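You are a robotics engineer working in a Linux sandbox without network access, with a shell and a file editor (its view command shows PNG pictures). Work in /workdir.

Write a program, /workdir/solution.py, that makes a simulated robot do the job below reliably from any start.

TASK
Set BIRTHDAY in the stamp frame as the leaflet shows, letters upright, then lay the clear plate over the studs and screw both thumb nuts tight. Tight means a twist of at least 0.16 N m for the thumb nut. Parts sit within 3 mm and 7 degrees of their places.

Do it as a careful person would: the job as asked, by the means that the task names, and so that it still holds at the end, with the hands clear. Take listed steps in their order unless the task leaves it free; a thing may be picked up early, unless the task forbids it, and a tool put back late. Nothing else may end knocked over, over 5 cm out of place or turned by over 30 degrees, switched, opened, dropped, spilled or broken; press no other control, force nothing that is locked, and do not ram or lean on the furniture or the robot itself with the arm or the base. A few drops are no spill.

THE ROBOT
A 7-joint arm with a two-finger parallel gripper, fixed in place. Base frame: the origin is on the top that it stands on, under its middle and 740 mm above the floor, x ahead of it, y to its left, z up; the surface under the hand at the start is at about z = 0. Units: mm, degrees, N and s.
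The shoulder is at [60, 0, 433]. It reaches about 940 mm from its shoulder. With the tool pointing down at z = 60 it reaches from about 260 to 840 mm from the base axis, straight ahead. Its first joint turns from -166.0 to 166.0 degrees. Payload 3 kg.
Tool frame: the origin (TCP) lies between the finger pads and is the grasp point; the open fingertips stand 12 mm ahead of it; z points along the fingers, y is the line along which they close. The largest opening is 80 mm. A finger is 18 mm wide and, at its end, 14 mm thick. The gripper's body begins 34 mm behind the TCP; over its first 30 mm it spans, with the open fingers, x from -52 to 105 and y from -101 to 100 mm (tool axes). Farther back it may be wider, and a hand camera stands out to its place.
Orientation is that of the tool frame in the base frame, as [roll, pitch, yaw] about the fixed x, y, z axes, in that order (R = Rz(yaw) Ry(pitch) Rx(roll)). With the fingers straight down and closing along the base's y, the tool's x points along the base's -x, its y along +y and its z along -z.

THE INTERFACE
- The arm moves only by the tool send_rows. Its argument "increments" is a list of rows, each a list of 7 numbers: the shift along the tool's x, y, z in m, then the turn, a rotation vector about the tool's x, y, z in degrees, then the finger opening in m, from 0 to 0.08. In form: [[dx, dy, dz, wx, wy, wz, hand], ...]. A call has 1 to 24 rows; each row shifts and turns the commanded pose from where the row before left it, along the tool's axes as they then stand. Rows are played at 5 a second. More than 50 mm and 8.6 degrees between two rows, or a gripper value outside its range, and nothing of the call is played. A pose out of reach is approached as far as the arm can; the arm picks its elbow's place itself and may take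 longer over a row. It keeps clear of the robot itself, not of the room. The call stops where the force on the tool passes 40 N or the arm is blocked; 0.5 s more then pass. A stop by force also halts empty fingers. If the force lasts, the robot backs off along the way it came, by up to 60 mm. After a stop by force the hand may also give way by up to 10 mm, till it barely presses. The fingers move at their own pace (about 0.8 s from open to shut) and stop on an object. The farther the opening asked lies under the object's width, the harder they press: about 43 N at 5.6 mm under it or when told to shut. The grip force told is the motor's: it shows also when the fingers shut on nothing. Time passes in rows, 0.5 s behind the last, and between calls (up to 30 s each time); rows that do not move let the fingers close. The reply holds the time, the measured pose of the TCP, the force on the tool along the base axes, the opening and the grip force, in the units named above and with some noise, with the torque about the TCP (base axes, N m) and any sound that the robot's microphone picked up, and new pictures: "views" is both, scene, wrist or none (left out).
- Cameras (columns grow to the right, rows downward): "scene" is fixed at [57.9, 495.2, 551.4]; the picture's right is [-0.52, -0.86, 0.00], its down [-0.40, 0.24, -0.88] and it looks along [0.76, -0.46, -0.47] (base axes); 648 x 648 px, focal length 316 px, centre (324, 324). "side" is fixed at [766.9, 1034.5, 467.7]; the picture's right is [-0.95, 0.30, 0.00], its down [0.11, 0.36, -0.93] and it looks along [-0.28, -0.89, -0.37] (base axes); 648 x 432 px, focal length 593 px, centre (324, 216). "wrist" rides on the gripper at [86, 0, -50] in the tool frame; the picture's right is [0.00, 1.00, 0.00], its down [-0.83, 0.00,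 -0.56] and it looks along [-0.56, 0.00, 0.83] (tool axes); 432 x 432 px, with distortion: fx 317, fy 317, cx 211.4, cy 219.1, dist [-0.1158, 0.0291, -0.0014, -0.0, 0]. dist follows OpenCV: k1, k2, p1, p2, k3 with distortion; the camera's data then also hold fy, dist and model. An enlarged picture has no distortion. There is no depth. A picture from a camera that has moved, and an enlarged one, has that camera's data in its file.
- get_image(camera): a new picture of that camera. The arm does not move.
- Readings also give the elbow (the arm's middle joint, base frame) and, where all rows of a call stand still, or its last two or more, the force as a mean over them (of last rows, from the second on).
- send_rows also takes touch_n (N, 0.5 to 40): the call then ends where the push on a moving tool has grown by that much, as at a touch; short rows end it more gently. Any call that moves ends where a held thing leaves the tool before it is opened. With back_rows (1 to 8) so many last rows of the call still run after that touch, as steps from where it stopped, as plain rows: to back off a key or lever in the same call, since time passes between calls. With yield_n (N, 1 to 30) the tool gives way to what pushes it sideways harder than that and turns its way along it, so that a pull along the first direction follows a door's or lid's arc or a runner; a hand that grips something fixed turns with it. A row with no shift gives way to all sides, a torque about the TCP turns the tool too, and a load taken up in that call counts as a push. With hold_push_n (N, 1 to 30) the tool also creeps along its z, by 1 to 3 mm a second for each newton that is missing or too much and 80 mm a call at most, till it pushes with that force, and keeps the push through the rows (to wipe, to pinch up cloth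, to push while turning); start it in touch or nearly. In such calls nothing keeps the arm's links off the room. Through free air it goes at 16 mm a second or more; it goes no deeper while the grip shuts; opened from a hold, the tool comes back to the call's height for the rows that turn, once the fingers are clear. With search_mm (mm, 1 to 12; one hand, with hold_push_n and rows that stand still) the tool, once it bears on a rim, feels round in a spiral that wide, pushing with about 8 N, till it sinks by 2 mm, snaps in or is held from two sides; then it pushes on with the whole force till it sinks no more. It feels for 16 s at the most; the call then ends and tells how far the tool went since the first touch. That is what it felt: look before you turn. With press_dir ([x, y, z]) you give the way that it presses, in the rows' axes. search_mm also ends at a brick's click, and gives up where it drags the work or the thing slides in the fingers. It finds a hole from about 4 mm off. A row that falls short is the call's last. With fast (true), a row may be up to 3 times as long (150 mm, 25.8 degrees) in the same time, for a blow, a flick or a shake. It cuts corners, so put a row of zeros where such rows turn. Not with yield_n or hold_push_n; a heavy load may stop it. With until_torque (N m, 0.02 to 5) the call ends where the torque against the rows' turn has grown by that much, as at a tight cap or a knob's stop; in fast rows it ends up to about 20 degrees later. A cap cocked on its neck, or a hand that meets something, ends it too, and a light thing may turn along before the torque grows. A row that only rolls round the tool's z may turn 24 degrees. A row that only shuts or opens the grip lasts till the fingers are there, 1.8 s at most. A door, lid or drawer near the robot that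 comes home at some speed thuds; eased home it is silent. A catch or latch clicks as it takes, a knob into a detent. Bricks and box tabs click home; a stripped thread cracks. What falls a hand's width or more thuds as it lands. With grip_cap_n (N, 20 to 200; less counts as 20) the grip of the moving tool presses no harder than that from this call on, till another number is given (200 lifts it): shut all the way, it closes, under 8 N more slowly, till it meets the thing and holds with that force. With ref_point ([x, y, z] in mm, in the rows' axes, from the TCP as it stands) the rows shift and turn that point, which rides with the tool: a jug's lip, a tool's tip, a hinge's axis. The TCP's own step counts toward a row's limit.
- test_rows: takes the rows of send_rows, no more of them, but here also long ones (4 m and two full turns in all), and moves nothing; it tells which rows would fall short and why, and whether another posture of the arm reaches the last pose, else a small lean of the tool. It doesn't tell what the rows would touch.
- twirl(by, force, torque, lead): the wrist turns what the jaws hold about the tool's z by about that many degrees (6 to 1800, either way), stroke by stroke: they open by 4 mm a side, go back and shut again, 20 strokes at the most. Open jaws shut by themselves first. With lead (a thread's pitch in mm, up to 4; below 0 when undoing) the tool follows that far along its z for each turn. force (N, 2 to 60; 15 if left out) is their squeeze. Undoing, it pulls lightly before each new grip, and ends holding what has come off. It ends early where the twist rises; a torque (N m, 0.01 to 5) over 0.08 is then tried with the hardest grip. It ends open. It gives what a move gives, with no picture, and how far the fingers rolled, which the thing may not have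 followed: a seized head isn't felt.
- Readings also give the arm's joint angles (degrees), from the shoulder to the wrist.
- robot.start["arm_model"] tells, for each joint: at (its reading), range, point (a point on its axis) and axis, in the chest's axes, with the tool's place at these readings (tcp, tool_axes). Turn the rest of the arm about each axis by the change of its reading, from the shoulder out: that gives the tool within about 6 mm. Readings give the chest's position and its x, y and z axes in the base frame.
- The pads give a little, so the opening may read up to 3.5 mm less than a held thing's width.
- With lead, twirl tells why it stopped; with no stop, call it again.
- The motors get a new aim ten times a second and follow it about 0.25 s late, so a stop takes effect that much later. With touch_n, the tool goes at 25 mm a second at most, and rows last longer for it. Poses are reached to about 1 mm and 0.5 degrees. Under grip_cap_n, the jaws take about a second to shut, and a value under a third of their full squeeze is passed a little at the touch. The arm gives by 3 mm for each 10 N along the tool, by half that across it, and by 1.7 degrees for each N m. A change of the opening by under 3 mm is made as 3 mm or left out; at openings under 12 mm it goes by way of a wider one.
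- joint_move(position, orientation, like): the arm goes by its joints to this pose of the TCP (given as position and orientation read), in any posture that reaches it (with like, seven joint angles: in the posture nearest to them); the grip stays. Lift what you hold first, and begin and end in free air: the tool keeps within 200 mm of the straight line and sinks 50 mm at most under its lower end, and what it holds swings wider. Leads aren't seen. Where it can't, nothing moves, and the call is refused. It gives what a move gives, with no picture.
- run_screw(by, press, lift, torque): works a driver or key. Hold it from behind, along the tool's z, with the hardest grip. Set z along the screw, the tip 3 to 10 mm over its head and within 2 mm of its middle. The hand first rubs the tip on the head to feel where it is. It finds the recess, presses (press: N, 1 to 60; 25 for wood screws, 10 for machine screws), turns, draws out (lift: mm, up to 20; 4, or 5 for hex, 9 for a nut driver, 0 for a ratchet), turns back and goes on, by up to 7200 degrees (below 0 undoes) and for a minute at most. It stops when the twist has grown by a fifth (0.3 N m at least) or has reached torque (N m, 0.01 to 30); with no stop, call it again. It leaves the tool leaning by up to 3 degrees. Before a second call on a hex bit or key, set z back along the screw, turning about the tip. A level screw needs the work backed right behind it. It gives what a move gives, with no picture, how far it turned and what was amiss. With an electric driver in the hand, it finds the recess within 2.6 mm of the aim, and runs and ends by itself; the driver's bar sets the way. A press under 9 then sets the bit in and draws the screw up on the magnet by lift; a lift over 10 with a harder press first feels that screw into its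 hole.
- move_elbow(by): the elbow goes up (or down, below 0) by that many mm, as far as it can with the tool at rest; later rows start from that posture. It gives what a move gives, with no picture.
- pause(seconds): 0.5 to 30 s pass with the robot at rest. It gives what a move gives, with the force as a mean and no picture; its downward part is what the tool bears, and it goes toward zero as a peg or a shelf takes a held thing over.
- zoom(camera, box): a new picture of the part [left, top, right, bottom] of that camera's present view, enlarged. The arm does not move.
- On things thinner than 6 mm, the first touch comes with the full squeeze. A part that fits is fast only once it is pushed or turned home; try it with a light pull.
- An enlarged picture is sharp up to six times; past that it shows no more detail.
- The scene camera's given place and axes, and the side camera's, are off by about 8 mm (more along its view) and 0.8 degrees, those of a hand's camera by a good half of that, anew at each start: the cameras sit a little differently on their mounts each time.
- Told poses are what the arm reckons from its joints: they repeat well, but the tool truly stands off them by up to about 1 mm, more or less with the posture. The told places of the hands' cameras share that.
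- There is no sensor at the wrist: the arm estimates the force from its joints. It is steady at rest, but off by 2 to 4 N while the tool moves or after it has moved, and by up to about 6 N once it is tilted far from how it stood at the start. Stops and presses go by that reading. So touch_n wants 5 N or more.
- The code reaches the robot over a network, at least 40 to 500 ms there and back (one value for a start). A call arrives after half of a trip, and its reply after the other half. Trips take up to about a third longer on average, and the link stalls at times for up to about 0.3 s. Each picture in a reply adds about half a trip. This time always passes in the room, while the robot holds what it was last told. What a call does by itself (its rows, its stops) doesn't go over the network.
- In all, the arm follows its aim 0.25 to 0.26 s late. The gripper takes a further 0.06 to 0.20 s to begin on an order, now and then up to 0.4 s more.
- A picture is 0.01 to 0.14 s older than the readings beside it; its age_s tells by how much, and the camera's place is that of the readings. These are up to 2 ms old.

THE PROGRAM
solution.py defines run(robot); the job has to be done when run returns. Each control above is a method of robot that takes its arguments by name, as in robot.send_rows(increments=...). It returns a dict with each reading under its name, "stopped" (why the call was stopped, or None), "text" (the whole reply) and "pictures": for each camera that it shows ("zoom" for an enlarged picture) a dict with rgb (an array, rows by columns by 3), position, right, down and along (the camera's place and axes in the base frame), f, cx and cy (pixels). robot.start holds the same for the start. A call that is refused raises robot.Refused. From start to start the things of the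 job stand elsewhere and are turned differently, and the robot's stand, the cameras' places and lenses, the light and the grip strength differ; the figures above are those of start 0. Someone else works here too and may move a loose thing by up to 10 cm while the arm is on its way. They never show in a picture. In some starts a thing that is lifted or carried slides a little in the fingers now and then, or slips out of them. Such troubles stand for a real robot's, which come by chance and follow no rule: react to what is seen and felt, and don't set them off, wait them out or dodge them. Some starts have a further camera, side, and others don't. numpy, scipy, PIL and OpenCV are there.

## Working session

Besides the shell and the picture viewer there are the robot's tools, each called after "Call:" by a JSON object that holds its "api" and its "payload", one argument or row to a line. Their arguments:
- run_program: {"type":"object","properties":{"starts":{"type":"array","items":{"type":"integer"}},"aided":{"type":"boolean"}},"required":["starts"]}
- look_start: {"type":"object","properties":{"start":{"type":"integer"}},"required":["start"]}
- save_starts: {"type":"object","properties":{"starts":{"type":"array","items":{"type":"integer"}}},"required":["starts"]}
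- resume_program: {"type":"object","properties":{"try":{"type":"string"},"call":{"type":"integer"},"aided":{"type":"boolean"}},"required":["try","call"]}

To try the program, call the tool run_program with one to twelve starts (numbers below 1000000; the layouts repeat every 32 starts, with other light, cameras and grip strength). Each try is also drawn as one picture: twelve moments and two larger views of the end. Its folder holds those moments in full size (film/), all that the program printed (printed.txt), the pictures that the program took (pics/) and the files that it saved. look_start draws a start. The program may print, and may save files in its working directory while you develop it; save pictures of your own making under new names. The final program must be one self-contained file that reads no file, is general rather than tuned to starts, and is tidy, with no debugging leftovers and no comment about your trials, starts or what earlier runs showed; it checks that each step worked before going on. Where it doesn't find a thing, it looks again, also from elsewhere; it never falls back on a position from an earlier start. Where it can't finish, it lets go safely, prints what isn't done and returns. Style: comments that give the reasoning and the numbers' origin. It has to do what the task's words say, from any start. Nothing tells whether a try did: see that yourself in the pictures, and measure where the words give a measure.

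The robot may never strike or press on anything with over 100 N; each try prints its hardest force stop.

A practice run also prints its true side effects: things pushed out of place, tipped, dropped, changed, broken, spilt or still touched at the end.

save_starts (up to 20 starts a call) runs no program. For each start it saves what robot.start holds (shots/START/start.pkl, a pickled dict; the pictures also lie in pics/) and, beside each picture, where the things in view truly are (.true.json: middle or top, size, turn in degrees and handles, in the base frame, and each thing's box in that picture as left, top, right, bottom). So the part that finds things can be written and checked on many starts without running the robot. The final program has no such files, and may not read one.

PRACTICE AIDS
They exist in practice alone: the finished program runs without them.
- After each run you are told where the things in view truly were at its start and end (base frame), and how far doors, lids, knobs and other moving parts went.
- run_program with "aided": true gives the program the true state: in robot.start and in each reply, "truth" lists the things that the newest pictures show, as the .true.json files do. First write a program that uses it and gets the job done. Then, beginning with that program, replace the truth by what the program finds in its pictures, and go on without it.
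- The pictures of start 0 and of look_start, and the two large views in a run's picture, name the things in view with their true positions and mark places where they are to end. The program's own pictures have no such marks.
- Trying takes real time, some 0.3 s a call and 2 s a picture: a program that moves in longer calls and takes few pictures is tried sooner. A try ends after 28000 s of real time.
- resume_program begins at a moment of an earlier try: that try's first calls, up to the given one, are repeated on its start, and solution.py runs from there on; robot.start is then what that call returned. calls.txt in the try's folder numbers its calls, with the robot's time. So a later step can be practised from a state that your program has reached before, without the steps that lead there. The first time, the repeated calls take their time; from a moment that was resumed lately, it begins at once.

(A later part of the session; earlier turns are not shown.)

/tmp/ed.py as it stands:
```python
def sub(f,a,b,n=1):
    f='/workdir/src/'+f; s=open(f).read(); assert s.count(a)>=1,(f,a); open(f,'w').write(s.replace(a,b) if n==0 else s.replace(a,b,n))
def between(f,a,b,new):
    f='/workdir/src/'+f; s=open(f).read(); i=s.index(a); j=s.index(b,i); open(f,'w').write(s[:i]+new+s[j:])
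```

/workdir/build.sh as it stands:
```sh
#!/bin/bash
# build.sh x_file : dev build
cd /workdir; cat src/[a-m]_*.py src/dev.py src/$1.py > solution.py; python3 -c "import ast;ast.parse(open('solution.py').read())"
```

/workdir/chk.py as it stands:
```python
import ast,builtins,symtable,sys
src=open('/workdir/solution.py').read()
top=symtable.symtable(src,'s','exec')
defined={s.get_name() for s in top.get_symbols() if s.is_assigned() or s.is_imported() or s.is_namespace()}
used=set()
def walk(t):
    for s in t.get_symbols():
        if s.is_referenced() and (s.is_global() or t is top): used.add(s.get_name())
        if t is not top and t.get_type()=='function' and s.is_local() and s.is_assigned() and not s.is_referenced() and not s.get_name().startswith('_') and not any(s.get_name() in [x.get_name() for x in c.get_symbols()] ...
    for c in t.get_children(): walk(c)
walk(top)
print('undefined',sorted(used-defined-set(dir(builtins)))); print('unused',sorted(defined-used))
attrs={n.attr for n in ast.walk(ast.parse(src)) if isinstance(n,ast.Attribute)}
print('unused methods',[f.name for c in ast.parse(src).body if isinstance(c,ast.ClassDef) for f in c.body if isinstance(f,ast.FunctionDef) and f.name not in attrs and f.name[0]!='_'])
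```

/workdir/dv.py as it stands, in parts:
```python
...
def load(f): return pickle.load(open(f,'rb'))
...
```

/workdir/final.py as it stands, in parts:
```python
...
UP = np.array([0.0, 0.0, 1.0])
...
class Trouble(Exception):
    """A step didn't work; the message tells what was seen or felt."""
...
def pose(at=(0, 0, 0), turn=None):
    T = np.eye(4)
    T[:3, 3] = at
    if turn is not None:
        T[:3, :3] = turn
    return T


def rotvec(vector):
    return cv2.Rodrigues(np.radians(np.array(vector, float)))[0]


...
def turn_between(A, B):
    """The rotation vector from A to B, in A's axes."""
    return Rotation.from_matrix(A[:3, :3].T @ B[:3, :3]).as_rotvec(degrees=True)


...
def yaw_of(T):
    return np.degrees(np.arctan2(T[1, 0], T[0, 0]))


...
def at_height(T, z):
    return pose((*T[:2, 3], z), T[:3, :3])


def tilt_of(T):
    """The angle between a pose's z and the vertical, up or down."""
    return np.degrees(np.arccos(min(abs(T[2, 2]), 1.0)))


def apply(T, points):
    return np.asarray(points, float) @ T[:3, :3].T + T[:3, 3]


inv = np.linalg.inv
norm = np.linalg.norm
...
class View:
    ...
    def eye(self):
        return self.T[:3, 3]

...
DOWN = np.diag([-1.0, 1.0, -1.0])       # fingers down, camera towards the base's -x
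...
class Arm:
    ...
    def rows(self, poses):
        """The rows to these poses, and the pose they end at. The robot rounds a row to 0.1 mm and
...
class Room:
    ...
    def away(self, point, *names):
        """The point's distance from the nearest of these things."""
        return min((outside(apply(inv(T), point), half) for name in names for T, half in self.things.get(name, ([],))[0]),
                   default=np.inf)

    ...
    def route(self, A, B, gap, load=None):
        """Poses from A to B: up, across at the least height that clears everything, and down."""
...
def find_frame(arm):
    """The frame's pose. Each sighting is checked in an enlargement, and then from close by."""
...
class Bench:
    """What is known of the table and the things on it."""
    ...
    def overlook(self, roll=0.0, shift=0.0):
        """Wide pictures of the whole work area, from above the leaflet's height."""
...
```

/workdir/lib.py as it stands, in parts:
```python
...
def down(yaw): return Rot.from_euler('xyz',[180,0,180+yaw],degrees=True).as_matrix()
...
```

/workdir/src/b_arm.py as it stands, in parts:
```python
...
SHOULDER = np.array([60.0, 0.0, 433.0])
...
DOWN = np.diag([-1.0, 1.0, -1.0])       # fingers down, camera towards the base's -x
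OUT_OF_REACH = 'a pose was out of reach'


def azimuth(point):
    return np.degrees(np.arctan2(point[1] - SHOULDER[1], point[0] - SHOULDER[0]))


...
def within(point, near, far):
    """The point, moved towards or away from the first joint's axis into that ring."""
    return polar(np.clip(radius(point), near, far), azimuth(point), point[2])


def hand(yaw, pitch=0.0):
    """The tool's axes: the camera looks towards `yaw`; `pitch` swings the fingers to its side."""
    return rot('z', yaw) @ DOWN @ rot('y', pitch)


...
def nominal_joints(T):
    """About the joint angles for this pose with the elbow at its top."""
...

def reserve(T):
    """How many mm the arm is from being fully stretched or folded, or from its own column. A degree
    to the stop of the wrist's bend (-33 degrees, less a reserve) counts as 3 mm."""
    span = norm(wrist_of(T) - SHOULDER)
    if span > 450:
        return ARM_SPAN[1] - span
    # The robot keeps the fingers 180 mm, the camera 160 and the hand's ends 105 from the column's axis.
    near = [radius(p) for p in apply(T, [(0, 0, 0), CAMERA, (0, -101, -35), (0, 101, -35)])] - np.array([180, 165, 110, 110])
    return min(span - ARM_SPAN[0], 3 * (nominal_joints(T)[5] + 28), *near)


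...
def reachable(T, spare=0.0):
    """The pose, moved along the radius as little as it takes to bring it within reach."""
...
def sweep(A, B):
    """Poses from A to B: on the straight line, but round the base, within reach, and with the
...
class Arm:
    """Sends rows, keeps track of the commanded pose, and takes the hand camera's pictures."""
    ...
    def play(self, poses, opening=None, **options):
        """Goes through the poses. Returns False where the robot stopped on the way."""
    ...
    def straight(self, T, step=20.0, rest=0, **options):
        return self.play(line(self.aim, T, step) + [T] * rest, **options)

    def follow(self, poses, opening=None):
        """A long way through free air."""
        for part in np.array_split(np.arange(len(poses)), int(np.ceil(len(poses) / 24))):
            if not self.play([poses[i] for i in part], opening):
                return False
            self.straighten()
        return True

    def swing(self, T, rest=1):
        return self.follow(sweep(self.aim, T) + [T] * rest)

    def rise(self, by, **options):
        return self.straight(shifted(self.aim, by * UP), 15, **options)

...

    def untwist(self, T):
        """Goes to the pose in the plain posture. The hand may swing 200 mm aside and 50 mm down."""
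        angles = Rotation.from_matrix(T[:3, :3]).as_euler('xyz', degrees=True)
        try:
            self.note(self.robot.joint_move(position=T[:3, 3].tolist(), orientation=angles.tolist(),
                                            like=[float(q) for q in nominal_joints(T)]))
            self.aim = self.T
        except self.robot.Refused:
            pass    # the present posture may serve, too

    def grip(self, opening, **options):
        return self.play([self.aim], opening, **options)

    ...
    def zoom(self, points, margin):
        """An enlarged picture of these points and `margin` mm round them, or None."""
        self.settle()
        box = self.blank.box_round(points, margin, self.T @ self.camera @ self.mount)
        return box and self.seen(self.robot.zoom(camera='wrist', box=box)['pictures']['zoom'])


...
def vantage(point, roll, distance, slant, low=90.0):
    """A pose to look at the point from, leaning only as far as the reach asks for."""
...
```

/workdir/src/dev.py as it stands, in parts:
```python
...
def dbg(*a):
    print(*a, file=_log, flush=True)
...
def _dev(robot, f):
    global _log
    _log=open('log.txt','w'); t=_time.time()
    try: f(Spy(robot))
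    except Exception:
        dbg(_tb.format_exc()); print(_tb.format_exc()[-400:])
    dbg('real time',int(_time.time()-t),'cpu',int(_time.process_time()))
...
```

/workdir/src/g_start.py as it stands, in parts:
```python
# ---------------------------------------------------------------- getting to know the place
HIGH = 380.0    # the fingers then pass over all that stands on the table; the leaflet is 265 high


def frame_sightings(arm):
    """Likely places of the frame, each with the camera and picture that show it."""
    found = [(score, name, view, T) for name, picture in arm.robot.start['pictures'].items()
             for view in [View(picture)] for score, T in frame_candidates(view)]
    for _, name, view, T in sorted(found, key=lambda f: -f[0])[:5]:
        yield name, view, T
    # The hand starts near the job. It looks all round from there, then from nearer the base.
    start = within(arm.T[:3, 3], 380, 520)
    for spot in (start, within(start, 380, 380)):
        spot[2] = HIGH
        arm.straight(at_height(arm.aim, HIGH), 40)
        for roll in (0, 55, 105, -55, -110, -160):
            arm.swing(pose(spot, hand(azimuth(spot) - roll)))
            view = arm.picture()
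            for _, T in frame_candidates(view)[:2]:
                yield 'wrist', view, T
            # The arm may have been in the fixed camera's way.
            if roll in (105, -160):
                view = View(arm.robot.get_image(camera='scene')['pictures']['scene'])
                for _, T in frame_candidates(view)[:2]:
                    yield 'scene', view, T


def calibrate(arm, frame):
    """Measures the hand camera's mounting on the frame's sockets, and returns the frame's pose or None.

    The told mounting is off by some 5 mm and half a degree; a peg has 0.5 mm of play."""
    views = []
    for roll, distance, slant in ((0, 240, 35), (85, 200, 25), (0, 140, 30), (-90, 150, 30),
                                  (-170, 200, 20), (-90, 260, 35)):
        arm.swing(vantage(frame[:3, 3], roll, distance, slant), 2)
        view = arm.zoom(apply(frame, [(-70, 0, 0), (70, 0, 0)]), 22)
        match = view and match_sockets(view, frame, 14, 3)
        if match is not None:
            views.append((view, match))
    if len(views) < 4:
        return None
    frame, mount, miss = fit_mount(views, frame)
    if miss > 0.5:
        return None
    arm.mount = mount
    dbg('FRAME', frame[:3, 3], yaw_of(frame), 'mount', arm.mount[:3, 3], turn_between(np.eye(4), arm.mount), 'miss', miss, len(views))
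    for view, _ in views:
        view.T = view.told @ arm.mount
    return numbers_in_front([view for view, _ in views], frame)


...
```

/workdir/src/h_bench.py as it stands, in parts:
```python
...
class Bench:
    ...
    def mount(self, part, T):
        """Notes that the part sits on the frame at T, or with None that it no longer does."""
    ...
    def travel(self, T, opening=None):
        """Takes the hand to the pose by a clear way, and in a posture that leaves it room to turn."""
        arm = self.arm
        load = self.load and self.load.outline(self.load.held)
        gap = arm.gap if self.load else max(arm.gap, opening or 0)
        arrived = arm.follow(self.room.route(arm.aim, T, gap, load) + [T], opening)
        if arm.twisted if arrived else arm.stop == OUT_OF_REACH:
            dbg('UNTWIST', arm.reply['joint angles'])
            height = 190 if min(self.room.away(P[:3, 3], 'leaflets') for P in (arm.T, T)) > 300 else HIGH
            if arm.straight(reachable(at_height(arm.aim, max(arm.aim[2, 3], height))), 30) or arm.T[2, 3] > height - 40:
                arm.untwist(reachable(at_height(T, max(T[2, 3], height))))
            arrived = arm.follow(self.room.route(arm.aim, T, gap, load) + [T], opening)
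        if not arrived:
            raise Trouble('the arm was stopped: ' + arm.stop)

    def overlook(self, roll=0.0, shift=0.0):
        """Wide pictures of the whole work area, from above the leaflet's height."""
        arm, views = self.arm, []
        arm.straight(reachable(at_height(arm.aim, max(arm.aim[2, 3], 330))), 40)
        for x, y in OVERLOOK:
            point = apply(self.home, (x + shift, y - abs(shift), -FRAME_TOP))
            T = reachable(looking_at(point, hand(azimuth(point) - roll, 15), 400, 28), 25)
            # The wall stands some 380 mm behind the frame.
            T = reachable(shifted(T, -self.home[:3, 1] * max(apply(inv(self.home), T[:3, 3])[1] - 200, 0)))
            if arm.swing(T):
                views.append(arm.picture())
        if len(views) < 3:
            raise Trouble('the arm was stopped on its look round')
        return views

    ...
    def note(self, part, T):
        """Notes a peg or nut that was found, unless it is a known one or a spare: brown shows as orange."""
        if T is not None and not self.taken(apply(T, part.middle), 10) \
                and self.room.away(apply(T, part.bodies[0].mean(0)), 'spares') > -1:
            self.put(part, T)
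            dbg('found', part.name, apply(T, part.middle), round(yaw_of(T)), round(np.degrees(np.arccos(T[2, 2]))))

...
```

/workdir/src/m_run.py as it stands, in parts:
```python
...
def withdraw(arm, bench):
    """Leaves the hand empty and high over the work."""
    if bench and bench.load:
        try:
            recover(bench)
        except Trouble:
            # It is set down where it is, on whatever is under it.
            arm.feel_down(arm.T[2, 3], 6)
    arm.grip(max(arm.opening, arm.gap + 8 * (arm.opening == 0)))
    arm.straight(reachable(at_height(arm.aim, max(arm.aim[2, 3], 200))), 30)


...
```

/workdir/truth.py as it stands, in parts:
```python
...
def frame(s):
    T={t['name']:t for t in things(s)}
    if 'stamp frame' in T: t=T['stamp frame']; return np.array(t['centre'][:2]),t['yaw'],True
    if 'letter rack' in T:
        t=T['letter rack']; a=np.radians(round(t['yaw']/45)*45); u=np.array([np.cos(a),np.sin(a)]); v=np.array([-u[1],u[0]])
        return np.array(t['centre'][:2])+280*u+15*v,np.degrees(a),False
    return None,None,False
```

Call:
{"api": "resume_program", "payload": {
  "try": "040_start71",
  "call": 630
}}

```text
start 71: the program ran to its end; ended at 1101 s after 9 calls; force stops 0; side effects: none; picture: runs/042_start71/film.png
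truly, at the start (base frame, mm): teal letter peg middle [646.0, 443.0, 17.0], turned -68.0 degrees; red letter peg middle [573.0, 432.0, 17.0], turned -71.0 degrees; pink letter peg middle [822.0, 153.0, 17.0], turned 156.0 degrees; green letter peg middle [787.0, 315.0, 17.0], turned -86.0 degrees; purple letter peg middle [409.0, 222.0, 17.0], turned 75.0 degrees; yellow letter peg middle [489.0, 255.0, 10.0], turned 97.0 degrees; orange letter peg middle [756.0, 288.0, 17.0], turned -155.0 degrees; blue letter peg middle [524.0, 411.0, 17.0], turned -9.0 degrees; clear clamp plate middle [669.0, 119.0, 21.0], turned -136.0 degrees; thumb nut middle [548.0, 105.0, 7.0], turned -119.0 degrees; thumb nut middle [438.0, -81.0, 7.0], turned -25.0 degrees; stamp frame middle [444.0, 83.0, 34.0], turned -135.0 degrees; clamp board middle [629.0, 81.0, 9.0], turned -136.0 degrees; grey letter peg middle [654.0, 268.0, 23.0], turned -135.0 degrees; letter rack middle [631.0, 292.0, 9.0], turned -135.0 degrees; birthday stamp leaflet middle [662.0, -120.0, 133.0], turned -137.0 degrees
truly, at the end (base frame, mm): teal letter peg middle [438.0, 77.0, 25.0], turned -135.0 degrees; red letter peg middle [486.0, 125.0, 25.0], turned -135.0 degrees; pink letter peg middle [402.0, 41.0, 25.0], turned -135.0 degrees; green letter peg middle [450.0, 89.0, 25.0], turned -135.0 degrees; purple letter peg middle [414.0, 53.0, 25.0], turned -135.0 degrees; yellow letter peg middle [462.0, 101.0, 25.0], turned -136.0 degrees; orange letter peg middle [474.0, 113.0, 25.0], turned -135.0 degrees; blue letter peg middle [426.0, 65.0, 25.0], turned -135.0 degrees; clear clamp plate middle [445.0, 83.0, 44.0], turned -135.0 degrees; thumb nut middle [548.0, 105.0, 7.0], turned -119.0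 degrees; thumb nut middle [383.0, 23.0, 54.0], turned -42.0 degrees; stamp frame middle [444.0, 83.0, 34.0], turned -135.0 degrees; clamp board middle [629.0, 81.0, 9.0], turned -136.0 degrees; grey letter peg middle [654.0, 268.0, 23.0], turned -135.0 degrees; birthday stamp leaflet middle [662.0, -120.0, 133.0], turned -137.0 degrees; letter rack middle [631.0, 292.0, 9.0], turned -135.0 degrees
clock: 1097.6
position: [503.9, 84.3, 96.9]
orientation: [-178.8, 0.3, -97.9]
wrist_force: [-0.5, -2.2, 0.7]
mean force: [-0.66, -2.15, 0.63]
moment: [0.38, 0.0, -0.04]
finger_gap: 34.8
finger_force: 0.2
joint angles: [-12.3, 48.2, 33.1, 112.1, 131.6, -33.1, -208.2]
elbow: [345.0, -16.0, 592.0]
chest position: [-0.0, 0.2, 432.8]
chest axes: [[1.0, 0.0, 0.0], [0.0, 1.0, 0.0], [0.0, 0.0, 1.0]]
nominal [ 11.  29.   0. 143.   0.   7. -71.] 104.49455777623655
(0, 0, 20) would fall short: row 2, 4 (row 2: joint 6, 7 at its end (1 is at the shoulder); short by 16.0 mm and 1.0 degrees; another posture of the arm reaches the last pose)
(20, 0, 0) would fall short: row 1, 2, 3, 4 (row 1: joint 6, 7 at its end (1 is at the shoulder); short by 9.0 mm and 1.0 degrees; another posture of the arm reaches the last pose)
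(-20, 0, 0) every row is in reach
(0, 20, 0) every row is in reach
(0, -20, 0) every row is in reach
(20, 0, 20) would fall short: row 1, 2, 3, 4, 5, 6 (row 1: joint 6, 7 at its end (1 is at the shoulder); short by 9.0 mm and 1.0 degrees; another posture of the arm reaches the last pose)
(0, 0, -20) every row is in reach
clock: 1100.6
position: [503.9, 84.3, 97.0]
orientation: [-178.8, 0.3, -97.9]
wrist_force: [-0.5, -2.0, 0.5]
moment: [0.37, 0.0, -0.05]
finger_gap: 34.8
finger_force: 0.0
joint angles: [-12.3, 48.2, 33.1, 112.1, 131.6, -33.1, -208.2]
elbow: [345.0, -16.0, 592.0]
out of reach, approached as far as the arm can: row 1
chest position: [-0.0, 0.2, 432.8]
chest axes: [[1.0, 0.0, 0.0], [0.0, 1.0, 0.0], [0.0, 0.0, 1.0]]
```

```bash
cd /workdir && export PYTHONPATH=/workdir:/tmp:$PYTHONPATH && cat > /tmp/e42.py <<'EOF'
from ed import *
sub('b_arm.py','''OUT_OF_REACH = 'a pose was out of reach'
''','''HIGH = 380.0    # the fingers then pass over all that stands on the table; the leaflet is 265 high
OUT_OF_REACH = 'a pose was out of reach'
''')
sub('g_start.py','''HIGH = 380.0    # the fingers then pass over all that stands on the table; the leaflet is 265 high


''','''def take_off(arm):
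    """Lifts the hand over everything. The elbow may start far aside, where it would soon meet the
    robot's body."""
    arm.climb(HIGH)
    if abs(arm.reply['joint angles'][2]) > 25:
        arm.untwist(plain_pose(arm.T), HIGH)


''')
sub('g_start.py','''        arm.straight(at_height(arm.aim, HIGH), 40)
''','''        take_off(arm)
''',0)
sub('g_start.py','''        arm.swing(vantage(frame[:3, 3], roll, distance, slant), 2)
        view = arm.zoom(apply(frame, [(-70, 0, 0), (70, 0, 0)]), 22)
''','''        if not arm.swing(vantage(frame[:3, 3], roll, distance, slant), 2):
            continue
        view = arm.zoom(apply(frame, [(-70, 0, 0), (70, 0, 0)]), 22)
''')
sub('g_start.py','''    if miss > 0.5:
''','''    if miss > 0.5 or norm(mount[:3, 3]) > 25 or norm(turn_between(np.eye(4), mount)) > 3:
''')
sub('b_arm.py','''def reserve(T):''','''def plain_pose(T):
    """A pose near that one in which all joints are far from their stops."""
    return pose(within(T[:3, 3], 420, 600), hand(azimuth(T[:3, 3])))


def linkage(model, angles):
    """How the tool is moved when the joints turn from the arm model's readings to these."""
    T = pose(SHOULDER * UP)     # the model's axes are the chest's
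    for angle, at, point, axis in zip(angles, model['at'], np.array(model['point']), np.array(model['axis'])):
        T = T @ pose(point, rotvec(axis * (angle - at))) @ pose(-point)
    return T @ pose(-SHOULDER * UP)


def reserve(T):''')
between('b_arm.py','    def swing(self','    def rise(self','''    def go(self, T, way, height, opening=None):
        """Goes to the pose by the poses that way() gives from where the hand is. Where the arm's
        posture bars them or leaves no room to turn, it is changed `height` mm up."""
        arrived = self.follow(way(), opening)
        if self.twisted if arrived else self.stop == OUT_OF_REACH:
            dbg('UNTWIST', self.reply['joint angles'])
            self.untwist(T, height)
            arrived = self.follow(way(), opening)
        return arrived

    def swing(self, T, rest=1):
        return self.go(T, lambda: sweep(self.aim, T) + [T] * rest, HIGH)

''')
between('b_arm.py','    def untwist(self','    def grip(self','''    def by_joints(self, T, angles):
        """Goes to the pose in the posture that is nearest to these angles. Returns whether it could."""
        orientation = Rotation.from_matrix(T[:3, :3]).as_euler('xyz', degrees=True)
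        try:
            self.note(self.robot.joint_move(position=T[:3, 3].tolist(), orientation=orientation.tolist(),
                                            like=[float(q) for q in angles]))
        except self.robot.Refused as refusal:  # dev
            dbg('REFUSED', refusal); return False  # dev
        except self.robot.Refused:
            return False
        self.aim = self.T
        return True

    def climb(self, height):
        """Takes the hand up to that height at least. Returns whether it got near it."""
        top = reachable(at_height(self.aim, max(self.aim[2, 3], height)))
        if not self.straight(top, 35) and self.stop == OUT_OF_REACH and self.T[2, 3] < height - 40:
            # The wrist's joints are at their stops. The first four can lift it alone, though it then leans.
            model, now = self.robot.start['arm_model'], np.array(self.reply['joint angles'])
            own = inv(linkage(model, now)) @ self.T
            low, high = np.transpose(model['range'][:4])
            fit = least_squares(lambda q: np.r_[(linkage(model, np.r_[q, now[4:]]) @ own - top)[:3, 3], 0.5 * (q - now[:4])],
                                np.clip(now[:4], low + 1, high - 1), bounds=(low, high))
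            angles = np.r_[fit.x, now[4:]]
            dbg('HOIST', now, angles)
            self.by_joints(linkage(model, angles) @ own, angles)
        return self.T[2, 3] > height - 40

    def untwist(self, T, height):
        """Changes to the plain posture `height` mm up, over the pose T if it can. On that way the hand
        may swing 200 mm aside and 50 mm down."""
        if self.climb(height):
            for P in (T, plain_pose(self.T), plain_pose(T)):
                P = reachable(at_height(P, max(P[2, 3], height)))
                if self.by_joints(P, nominal_joints(P)):
                    break

''')
between('h_bench.py','        arrived = arm.follow(self.room.route','            raise Trouble(\'the arm was stopped: ','''        height = 190 if min(self.room.away(P[:3, 3], 'leaflets') for P in (arm.T, T)) > 300 else HIGH
        if not arm.go(T, lambda: self.room.route(arm.aim, T, gap, load) + [T], height, opening):
''')
sub('h_bench.py','''        arm.straight(reachable(at_height(arm.aim, max(arm.aim[2, 3], 330))), 40)
''','''        arm.climb(330)
''')
sub('m_run.py','''    arm.straight(reachable(at_height(arm.aim, max(arm.aim[2, 3], 200))), 30)
''','''    arm.climb(200)
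''')
EOF
python /tmp/e42.py; python chk.py | tail -3; cat > src/x_p2.py <<'EOF'

def _go(robot):
    robot.start=dict(robot.start); robot.start['arm_model']=_pickle.load(open('/workdir/shots/31/start.pkl','rb'))['arm_model']
    arm=Arm.__new__(Arm); arm.robot=robot; arm.opening=36; arm.note(robot.pause(seconds=0.5)); arm.aim=arm.T
    T=pose((548,105,120),hand(100))
    print(arm.go(T,lambda: sweep(arm.aim,T)+[T],HIGH), arm.reply['joint angles'])
def run(robot): _dev(robot,_go)
EOF
./build.sh x_p2
```

```text
undefined []
unused ['PLATE_HOLE', 'SOCKET_SIZE', 'auto_restore', 'run']
unused methods []
```

Call:
{"api": "resume_program", "payload": {
  "try": "040_start71",
  "call": 630
}}

```text
start 71: the program ran to its end; ended at 1101 s after 5 calls; force stops 0; side effects: none; picture: runs/043_start71/film.png
truly, at the start (base frame, mm): teal letter peg middle [646.0, 443.0, 17.0], turned -68.0 degrees; red letter peg middle [573.0, 432.0, 17.0], turned -71.0 degrees; pink letter peg middle [822.0, 153.0, 17.0], turned 156.0 degrees; green letter peg middle [787.0, 315.0, 17.0], turned -86.0 degrees; purple letter peg middle [409.0, 222.0, 17.0], turned 75.0 degrees; yellow letter peg middle [489.0, 255.0, 10.0], turned 97.0 degrees; orange letter peg middle [756.0, 288.0, 17.0], turned -155.0 degrees; blue letter peg middle [524.0, 411.0, 17.0], turned -9.0 degrees; clear clamp plate middle [669.0, 119.0, 21.0], turned -136.0 degrees; thumb nut middle [548.0, 105.0, 7.0], turned -119.0 degrees; thumb nut middle [438.0, -81.0, 7.0], turned -25.0 degrees; stamp frame middle [444.0, 83.0, 34.0], turned -135.0 degrees; clamp board middle [629.0, 81.0, 9.0], turned -136.0 degrees; grey letter peg middle [654.0, 268.0, 23.0], turned -135.0 degrees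; letter rack middle [631.0, 292.0, 9.0], turned -135.0 degrees; birthday stamp leaflet middle [662.0, -120.0, 133.0], turned -137.0 degrees
truly, at the end (base frame, mm): teal letter peg middle [438.0, 77.0, 25.0], turned -135.0 degrees; red letter peg middle [486.0, 125.0, 25.0], turned -135.0 degrees; pink letter peg middle [402.0, 41.0, 25.0], turned -135.0 degrees; green letter peg middle [450.0, 89.0, 25.0], turned -135.0 degrees; purple letter peg middle [414.0, 53.0, 25.0], turned -135.0 degrees; yellow letter peg middle [462.0, 101.0, 25.0], turned -136.0 degrees; orange letter peg middle [474.0, 113.0, 25.0], turned -135.0 degrees; blue letter peg middle [426.0, 65.0, 25.0], turned -135.0 degrees; clear clamp plate middle [445.0, 83.0, 44.0], turned -135.0 degrees; thumb nut middle [548.0, 105.0, 7.0], turned -119.0 degrees; thumb nut middle [383.0, 23.0, 54.0], turned -42.0 degrees; stamp frame middle [444.0, 83.0, 34.0], turned -135.0 degrees; clamp board middle [629.0, 81.0, 9.0], turned -136.0 degrees; grey letter peg middle [654.0, 268.0, 23.0], turned -135.0 degrees; birthday stamp leaflet middle [662.0, -120.0, 133.0], turned -137.0 degrees; letter rack middle [631.0, 292.0, 9.0], turned -135.0 degrees
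False [-12.6, 46.4, 34.0, 113.4, 130.9, -33.0, -208.3]
```

```bash
cd /workdir && cut -c1-330 runs/043_start71/log.txt
```

```text
   . 1 pause 0 {'seconds': 0.5} t1097.6 p[503.9, 84.3, 96.9] o[-178.8, 0.3, -97.9] F[-0.5, -2.2, 0.7] Mz-0.04 g34.8/0.2 q[-12, 48, 33, 112, 131, -33, -208]  
   . 2 send_ 4  t1098.6 p[504.7, 85.3, 98.1] o[-178.1, 0.5, -96.8] F[-0.7, -0.1, 0.6] Mz-0.1 g34.8/0.0 q[-12, 47, 33, 112, 131, -32, -208]  ['out of reach, approached as far as the arm can: row 1 (row 1: joint 6, 7 at its end (1 is at the shoulder); short by 14.0 mm and 5.0 degrees)']
UNTWIST [-12.1, 47.7, 33.1, 112.7, 131.0, -32.4, -208.3]
   . 3 send_ 9  t1099.6 p[503.7, 85.3, 108.3] o[-178.1, 0.5, -96.9] F[-0.7, -0.6, 0.5] Mz-0.07 g34.8/0.0 q[-13, 46, 34, 113, 131, -33, -208]  ['out of reach, approached as far as the arm can: row 1 (row 1: joint 6, 7 at its end (1 is at the shoulder); short by 22.0 mm and 0.0 degrees)']
HOIST [ -13.2   46.5   34.3  113.4  131.5  -33.2 -208.6] [  -9.34   -0.02   38.15  131.94  131.5   -33.2  -208.6 ]
REFUSED it found no way there; nothing moved
   . 4 send_ 4  t1100.8 p[505.3, 86.8, 108.1] o[-177.7, 0.3, -96.4] F[0.0, -1.1, 1.3] Mz0.01 g34.8/0.0 q[-12, 46, 34, 113, 130, -33, -208]  ['out of reach, approached as far as the arm can: row 1 (row 1: joint 6, 7 at its end (1 is at the shoulder); short by 13.0 mm and 4.0 degrees)']
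real time 2 cpu 0
```

```bash
cd /workdir && cat > src/x_p2.py <<'EOF'

def _go(robot):
    model=_pickle.load(open('/workdir/shots/31/start.pkl','rb'))['arm_model']
    arm=Arm.__new__(Arm); arm.robot=robot; arm.opening=36; arm.note(robot.pause(seconds=0.5)); arm.aim=arm.T
    now=np.array(arm.reply['joint angles']); own=inv(linkage(model,now))@arm.T
    dbg('own',own[:3,3],turn_between(pose(turn=DOWN),own),model['tcp'])
    cases=[]
    for h in (190,380):
      for d in ((0,0,0),(0,10,20),(-20,20,45)):
        top=at_height(arm.T,h); w=now[4:]+d
        fit=least_squares(lambda q: np.r_[(linkage(model,np.r_[q,w])@own-top)[:3,3],0.5*(q-now[:4])],now[:4])
        q=np.r_[fit.x,w]; path=[linkage(model,now+(q-now)*t)@own for t in np.linspace(0,1,21)[1:]]
        dbg(h,d,q,'tilt',tilt_of(path[-1]),robot.test_rows(increments=arm.rows(path)[0])['text'][:250]); cases.append((path[-1],q))
    for T,q in cases[::-1]:
        if arm.by_joints(T,q): break
def run(robot): _dev(robot,_go)
EOF
./build.sh x_p2
```

```text
(no output)
```

Call:
{"api": "resume_program", "payload": {
  "try": "040_start71",
  "call": 630
}}

```text
start 71: the program ran to its end; ended at 1102 s after 8 calls; force stops 0; side effects: none; picture: runs/044_start71/film.png
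truly, at the start (base frame, mm): teal letter peg middle [646.0, 443.0, 17.0], turned -68.0 degrees; red letter peg middle [573.0, 432.0, 17.0], turned -71.0 degrees; pink letter peg middle [822.0, 153.0, 17.0], turned 156.0 degrees; green letter peg middle [787.0, 315.0, 17.0], turned -86.0 degrees; purple letter peg middle [409.0, 222.0, 17.0], turned 75.0 degrees; yellow letter peg middle [489.0, 255.0, 10.0], turned 97.0 degrees; orange letter peg middle [756.0, 288.0, 17.0], turned -155.0 degrees; blue letter peg middle [524.0, 411.0, 17.0], turned -9.0 degrees; clear clamp plate middle [669.0, 119.0, 21.0], turned -136.0 degrees; thumb nut middle [548.0, 105.0, 7.0], turned -119.0 degrees; thumb nut middle [438.0, -81.0, 7.0], turned -25.0 degrees; stamp frame middle [444.0, 83.0, 34.0], turned -135.0 degrees; clamp board middle [629.0, 81.0, 9.0], turned -136.0 degrees; grey letter peg middle [654.0, 268.0, 23.0], turned -135.0 degrees; letter rack middle [631.0, 292.0, 9.0], turned -135.0 degrees; birthday stamp leaflet middle [662.0, -120.0, 133.0], turned -137.0 degrees
truly, at the end (base frame, mm): teal letter peg middle [438.0, 77.0, 25.0], turned -135.0 degrees; red letter peg middle [486.0, 125.0, 25.0], turned -135.0 degrees; pink letter peg middle [402.0, 41.0, 25.0], turned -135.0 degrees; green letter peg middle [450.0, 89.0, 25.0], turned -135.0 degrees; purple letter peg middle [414.0, 53.0, 25.0], turned -135.0 degrees; yellow letter peg middle [462.0, 101.0, 25.0], turned -136.0 degrees; orange letter peg middle [474.0, 113.0, 25.0], turned -135.0 degrees; blue letter peg middle [426.0, 65.0, 25.0], turned -135.0 degrees; clear clamp plate middle [445.0, 83.0, 44.0], turned -135.0 degrees; thumb nut middle [548.0, 105.0, 7.0], turned -119.0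 degrees; thumb nut middle [383.0, 23.0, 54.0], turned -42.0 degrees; stamp frame middle [444.0, 83.0, 34.0], turned -135.0 degrees; birthday stamp leaflet middle [662.0, -120.0, 133.0], turned -137.0 degrees; clamp board middle [629.0, 81.0, 9.0], turned -136.0 degrees; grey letter peg middle [654.0, 268.0, 23.0], turned -135.0 degrees; letter rack middle [631.0, 292.0, 9.0], turned -135.0 degrees
```

```bash
cd /workdir && grep -v test_rows runs/044_start71/log.txt | cut -c1-330
```

```text
   . 1 pause 0 {'seconds': 0.5} t1097.6 p[503.9, 84.3, 96.9] o[-178.8, 0.3, -97.9] F[-0.5, -2.2, 0.7] Mz-0.04 g34.8/0.2 q[-12, 48, 33, 112, 131, -33, -208]  
own [ 97.06 548.08 346.13] [-0.05  0.01  0.08] [97.4, 548.0, -86.8]
190 (0, 0, 0) [ -12.71   32.1    36.33  121.58  131.6   -33.1  -208.2 ] tilt 9.573748180536557 every row is in reach
190 (0, 10, 20) [ -14.11   27.38   35.44  126.84  131.6   -23.1  -188.2 ] tilt 13.960456551233678 every row is in reach
190 (-20, 20, 45) [ -13.89   22.02   35.77  136.66  111.6   -13.1  -163.2 ] tilt 19.785457281731013 every row is in reach
380 (0, 0, 0) [  -8.33   -0.17   37.01  132.11  131.6   -33.1  -208.2 ] tilt 34.008192912238826 every row is in reach
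380 (0, 10, 20) [  -8.37   -5.56   35.15  137.09  131.6   -23.1  -188.2 ] tilt 37.2243747603384 every row is in reach
380 (-20, 20, 45) [  -6.81  -11.23   34.69  146.82  111.6   -13.1  -163.2 ] tilt 41.67108179761206 every row is in reach
   . 8 joint 0 {'position': [508.0260503739489, 84.90628657365073, 377.52860648620026], 'orientation': [-139.26077010036542, 9.646683158403746, -100.04600474002206], 'like': [-6.80600456750243, -11.231332325661812, 34.68747871030943, 146.82374129870783, 111.6, -13.100000000000001, -163.2]} t1102.0 p[507.5, 84.9, 377.2] o[-139.4,
real time 7 cpu 0
```

```bash
cd /workdir && export PYTHONPATH=/workdir:/tmp:$PYTHONPATH && cat > /tmp/e43.py <<'EOF'
from ed import *
between('b_arm.py','    def by_joints(self','    def grip(self','''    def climb(self, height):
        """Takes the hand up to that height at least. Returns whether it got near it."""
        top = reachable(at_height(self.aim, max(self.aim[2, 3], height)))
        if not self.straight(top, 35) and self.stop == OUT_OF_REACH and self.T[2, 3] < height - 40:
            # Joints of the wrist are at their stops. They are eased off a little while the first
            # four lift the hand, which then leans.
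            model, now = self.robot.start['arm_model'], np.array(self.reply['joint angles'])
            own = inv(linkage(model, now)) @ self.T
            low, high = np.transpose(model['range']) + [[5], [-5]]
            eased = np.clip(now, low + 5, high - 5)
            fit = least_squares(lambda q: np.r_[(linkage(model, np.r_[q, eased[4:]]) @ own - top)[:3, 3], 0.5 * (q - now[:4])],
                                eased[:4], bounds=(low[:4], high[:4]))
            dbg('HOIST', now, fit.x)
            self.play([linkage(model, q) @ own for q in np.linspace(now, np.r_[fit.x, eased[4:]], 17)[1:]])
        return self.T[2, 3] > height - 40

    def untwist(self, T, height):
        """Changes to the plain posture `height` mm up, over the pose T if it can. On that way the hand
        may swing 200 mm aside and 50 mm down."""
        for P in (T, plain_pose(self.T), plain_pose(T)) if self.climb(height) else ():
            P = reachable(at_height(P, max(P[2, 3], height)))
            orientation = Rotation.from_matrix(P[:3, :3]).as_euler('xyz', degrees=True)
            try:
                self.note(self.robot.joint_move(position=P[:3, 3].tolist(), orientation=orientation.tolist(),
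                                                like=[float(q) for q in nominal_joints(P)]))
            except self.robot.Refused:
                dbg('REFUSED', P[:3, 3])
                continue
            self.aim = self.T
            return

''')
EOF
python /tmp/e43.py; python chk.py | tail -3; cat > src/x_p2.py <<'EOF'

def _go(robot):
    robot.start=dict(robot.start); robot.start['arm_model']=_pickle.load(open('/workdir/shots/31/start.pkl','rb'))['arm_model']
    arm=Arm.__new__(Arm); arm.robot=robot; arm.opening=36; arm.note(robot.pause(seconds=0.5)); arm.aim=arm.T
    T=pose((548,105,120),hand(100))
    print(arm.go(T,lambda: sweep(arm.aim,T)+[T],HIGH), arm.reply['joint angles'])
def run(robot): _dev(robot,_go)
EOF
./build.sh x_p2
```

```text
undefined []
unused ['PLATE_HOLE', 'SOCKET_SIZE', 'auto_restore', 'run']
unused methods []
```

Call:
{"api": "resume_program", "payload": {
  "try": "040_start71",
  "call": 630
}}

```text
start 71: the program ran to its end; ended at 1110 s after 6 calls; force stops 0; side effects: none; picture: runs/045_start71/film.png
truly, at the start (base frame, mm): teal letter peg middle [646.0, 443.0, 17.0], turned -68.0 degrees; red letter peg middle [573.0, 432.0, 17.0], turned -71.0 degrees; pink letter peg middle [822.0, 153.0, 17.0], turned 156.0 degrees; green letter peg middle [787.0, 315.0, 17.0], turned -86.0 degrees; purple letter peg middle [409.0, 222.0, 17.0], turned 75.0 degrees; yellow letter peg middle [489.0, 255.0, 10.0], turned 97.0 degrees; orange letter peg middle [756.0, 288.0, 17.0], turned -155.0 degrees; blue letter peg middle [524.0, 411.0, 17.0], turned -9.0 degrees; clear clamp plate middle [669.0, 119.0, 21.0], turned -136.0 degrees; thumb nut middle [548.0, 105.0, 7.0], turned -119.0 degrees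; thumb nut middle [438.0, -81.0, 7.0], turned -25.0 degrees; stamp frame middle [444.0, 83.0, 34.0], turned -135.0 degrees; clamp board middle [629.0, 81.0, 9.0], turned -136.0 degrees; grey letter peg middle [654.0, 268.0, 23.0], turned -135.0 degrees; letter rack middle [631.0, 292.0, 9.0], turned -135.0 degrees; birthday stamp leaflet middle [662.0, -120.0, 133.0], turned -137.0 degrees
truly, at the end (base frame, mm): teal letter peg middle [438.0, 77.0, 25.0], turned -135.0 degrees; red letter peg middle [486.0, 125.0, 25.0], turned -135.0 degrees; pink letter peg middle [402.0, 41.0, 25.0], turned -135.0 degrees; green letter peg middle [450.0, 89.0, 25.0], turned -135.0 degrees; purple letter peg middle [414.0, 53.0, 25.0], turned -135.0 degrees; yellow letter peg middle [462.0, 101.0, 25.0], turned -136.0 degrees; orange letter peg middle [474.0, 113.0, 25.0], turned -135.0 degrees; blue letter peg middle [426.0, 65.0, 25.0], turned -135.0 degrees; clear clamp plate middle [445.0, 83.0, 44.0], turned -135.0 degrees; thumb nut middle [548.0, 105.0, 7.0], turned -119.0 degrees; thumb nut middle [383.0, 23.0, 54.0], turned -42.0 degrees; clamp board middle [629.0, 81.0, 9.0], turned -136.0 degrees; stamp frame middle [444.0, 83.0, 34.0], turned -135.0 degrees; grey letter peg middle [654.0, 268.0, 23.0], turned -135.0 degrees; letter rack middle [631.0, 292.0, 9.0], turned -135.0 degrees; birthday stamp leaflet middle [662.0, -120.0, 133.0], turned -137.0 degrees
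True [11.8, 28.4, 0.1, 135.2, -0.6, 16.2, -87.6]
```

```bash
cd /workdir && cut -c1-400 runs/045_start71/log.txt
```

```text
   . 1 pause 0 {'seconds': 0.5} t1097.6 p[503.9, 84.3, 96.9] o[-178.8, 0.3, -97.9] F[-0.5, -2.2, 0.7] Mz-0.04 g34.8/0.2 q[-12, 48, 33, 112, 131, -33, -208]  
   . 2 send_ 4  t1098.6 p[504.7, 85.3, 98.1] o[-178.1, 0.5, -96.8] F[-0.7, -0.1, 0.6] Mz-0.1 g34.8/0.0 q[-12, 47, 33, 112, 131, -32, -208]  ['out of reach, approached as far as the arm can: row 1 (row 1: joint 6, 7 at its end (1 is at the shoulder); short by 14.0 mm and 5.0 degrees)']
UNTWIST [-12.1, 47.7, 33.1, 112.7, 131.0, -32.4, -208.3]
   . 3 send_ 9  t1099.6 p[503.8, 85.3, 107.9] o[-178.1, 0.5, -96.9] F[-1.4, -0.5, 0.1] Mz-0.05 g34.8/0.0 q[-13, 46, 34, 113, 131, -33, -208]  ['out of reach, approached as far as the arm can: row 1 (row 1: joint 6, 7 at its end (1 is at the shoulder); short by 22.0 mm and 0.0 degrees)']
HOIST [ -13.2   46.6   34.2  113.4  131.4  -33.2 -208.6] [ -9.36  -5.49  36.13 137.07]
   . 4 send_ 16  t1103.6 p[507.4, 86.0, 377.8] o[-142.3, -3.0, -93.3] F[0.3, 0.3, -1.3] Mz0.02 g34.8/0.0 q[-14, -6, 41, 137, 131, -22, -198]  
   . 5 joint 0 {'position': [548.0, 105.0, 380.0], 'orientation': [180.0, 0.0, -80.00000000000001], 'like': [12.142857622180205, -4.727728527728685, 0.0, 132.11122041978956, 0.0, 52.616508107939126, -87.8571423778198]} t1107.6 p[548.4, 105.6, 380.1] o[179.9, 0.2, -79.9] F[0.6, -1.6, 0.5] Mz0.04 g34.8/0.0 q[8, -4, 4, 132, 0, 52, -88]  
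   . 6 send_ 9  t1110.2 p[548.1, 103.6, 119.9] o[-179.8, -0.1, -79.9] F[-1.0, -1.3, 1.1] Mz0.1 g34.8/0.0 q[11, 28, 0, 135, 0, 16, -87]  
real time 11 cpu 0
```

Call:
{"api": "save_starts", "payload": {
  "starts": [1001,1033,1065,1097,1129,1007,1039,1071,1103,1012,1044,1076,1108,1004,1036,1068,1013,1045,992,1024]
}}

```text
shots/1001: start.pkl, pics/000_scene.true.json, pics/000_wrist.true.json, pics/000_side.true.json
shots/1033: start.pkl, pics/000_scene.true.json, pics/000_wrist.true.json, pics/000_side.true.json
shots/1065: start.pkl, pics/000_scene.true.json, pics/000_wrist.true.json, pics/000_side.true.json
shots/1097: start.pkl, pics/000_scene.true.json, pics/000_wrist.true.json, pics/000_side.true.json
shots/1129: start.pkl, pics/000_scene.true.json, pics/000_wrist.true.json, pics/000_side.true.json
shots/1007: start.pkl, pics/000_scene.true.json, pics/000_wrist.true.json, pics/000_side.true.json
shots/1039: start.pkl, pics/000_scene.true.json, pics/000_wrist.true.json, pics/000_side.true.json
shots/1071: start.pkl, pics/000_scene.true.json, pics/000_wrist.true.json, pics/000_side.true.json
shots/1103: start.pkl, pics/000_scene.true.json, pics/000_wrist.true.json, pics/000_side.true.json
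shots/1012: start.pkl, pics/000_scene.true.json, pics/000_wrist.true.json, pics/000_side.true.json
shots/1044: start.pkl, pics/000_scene.true.json, pics/000_wrist.true.json, pics/000_side.true.json
shots/1076: start.pkl, pics/000_scene.true.json, pics/000_wrist.true.json, pics/000_side.true.json
shots/1108: start.pkl, pics/000_scene.true.json, pics/000_wrist.true.json, pics/000_side.true.json
shots/1004: start.pkl, pics/000_scene.true.json, pics/000_wrist.true.json, pics/000_side.true.json
shots/1036: start.pkl, pics/000_scene.true.json, pics/000_wrist.true.json, pics/000_side.true.json
shots/1068: start.pkl, pics/000_scene.true.json, pics/000_wrist.true.json, pics/000_side.true.json
shots/1013: start.pkl, pics/000_scene.true.json, pics/000_wrist.true.json, pics/000_side.true.json
shots/1045: start.pkl, pics/000_scene.true.json, pics/000_wrist.true.json, pics/000_side.true.json
shots/992: start.pkl, pics/000_scene.true.json, pics/000_wrist.true.json, pics/000_side.true.json
shots/1024: start.pkl, pics/000_scene.true.json, pics/000_wrist.true.json, pics/000_side.true.json
```

```bash
cd /workdir && python - <<'EOF'
import pickle,glob,numpy as np
for f in sorted(glob.glob('/workdir/shots/*/start.pkl'),key=lambda f:int(f.split('/')[-2])%32):
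    n=int(f.split('/')[-2])
    if n<900: continue
    s=pickle.load(open(f,'rb')); print(n,n%32,np.round(s['position']),np.round(s['orientation']),np.round(s['joint angles']))
EOF
cat > src/x_s3.py <<'EOF'

def _go(robot):
    arm=Arm(robot); b=Bench(arm,find_frame(arm)); v=b.overlook()
    print(len(v),'views; frame',b.home[:3,3].round(1),round(yaw_of(b.home),1),'q',arm.reply['joint angles'])
def run(robot): _dev(robot,_go)
EOF
./build.sh x_s3
```

```text
1024 0 [455. 168. 307.] [-180.   -0.  180.] [ 21.  -9.   2. 149.   1.  40.  23.]
992 0 [284. 336. 262.] [ 180.    0. -180.] [ 53.  -6.   4. 155.   1.  31.  56.]
1129 9 [335. 351. 276.] [180.   0. 180.] [ 51.  -2.   1. 147.   0.  34.  52.]
1033 9 [-28. 466. 338.] [-180.    0.  180.] [ 54.  -7.  46. 140.   7.  46.  95.]
1065 9 [321. 364. 252.] [180.  -0. 180.] [ 54.   2.   0. 147.   0.  31.  54.]
1097 9 [354. 420. 330.] [ 180.    0. -180.] [ 55.   2.   0. 132.  -0.  46.  55.]
1001 9 [431. 222. 325.] [ 180.   -0. -180.] [ 29. -10.   2. 148.   1.  43.  30.]
1068 12 [  82. -486.  319.] [-180.    0. -180.] [-87.  -1.  -0. 138.   0.  43. -88.]
1004 12 [ 264. -477.  354.] [-180.    0. -180.] [-66.   0.  -1. 130.   0.  49. -67.]
1036 12 [ 218. -364.  304.] [-180.    0. -180.] [-66. -14.  -1. 155.  -0.  39. -66.]
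1039 15 [327. 334. 286.] [ 180.    0. -180.] [ 50.  -6.   2. 150.   0.  36.  51.]
1071 15 [344. 404. 346.] [-180.   -0.  180.] [ 53.  -3.   2. 135.   0.  48.  55.]
1007 15 [141. 390. 353.] [-180.   -0. -180.] [ 77. -20.   1. 152.   1.  48.  78.]
1103 15 [287. 292. 344.] [-180.    0. -180.] [ 50. -24.   2. 158.   1.  46.  51.]
1076 20 [514. 222. 292.] [-180.    0. -180.] [ 26.   5.   0. 136.  -0.  40.  26.]
1012 20 [314. 346. 360.] [-180.   -0. -180.] [ 52. -15.   2. 146.   1.  49.  53.]
1108 20 [-90. 447. 317.] [180.   0. 180.] [ 70.  -4.  39. 141.   4.  42. 106.]
1044 20 [-71. 371. 344.] [ 180.    0. -180.] [ 90. -21.  21. 154.  10.  46. 102.]
1013 21 [455. 175. 305.] [-180.    0. -180.] [ 22.  -8.   2. 149.   0.  39.  24.]
1045 21 [330. 355. 313.] [-180.    0.  180.] [ 51.  -7.   2. 146.   0.  41.  52.]
```

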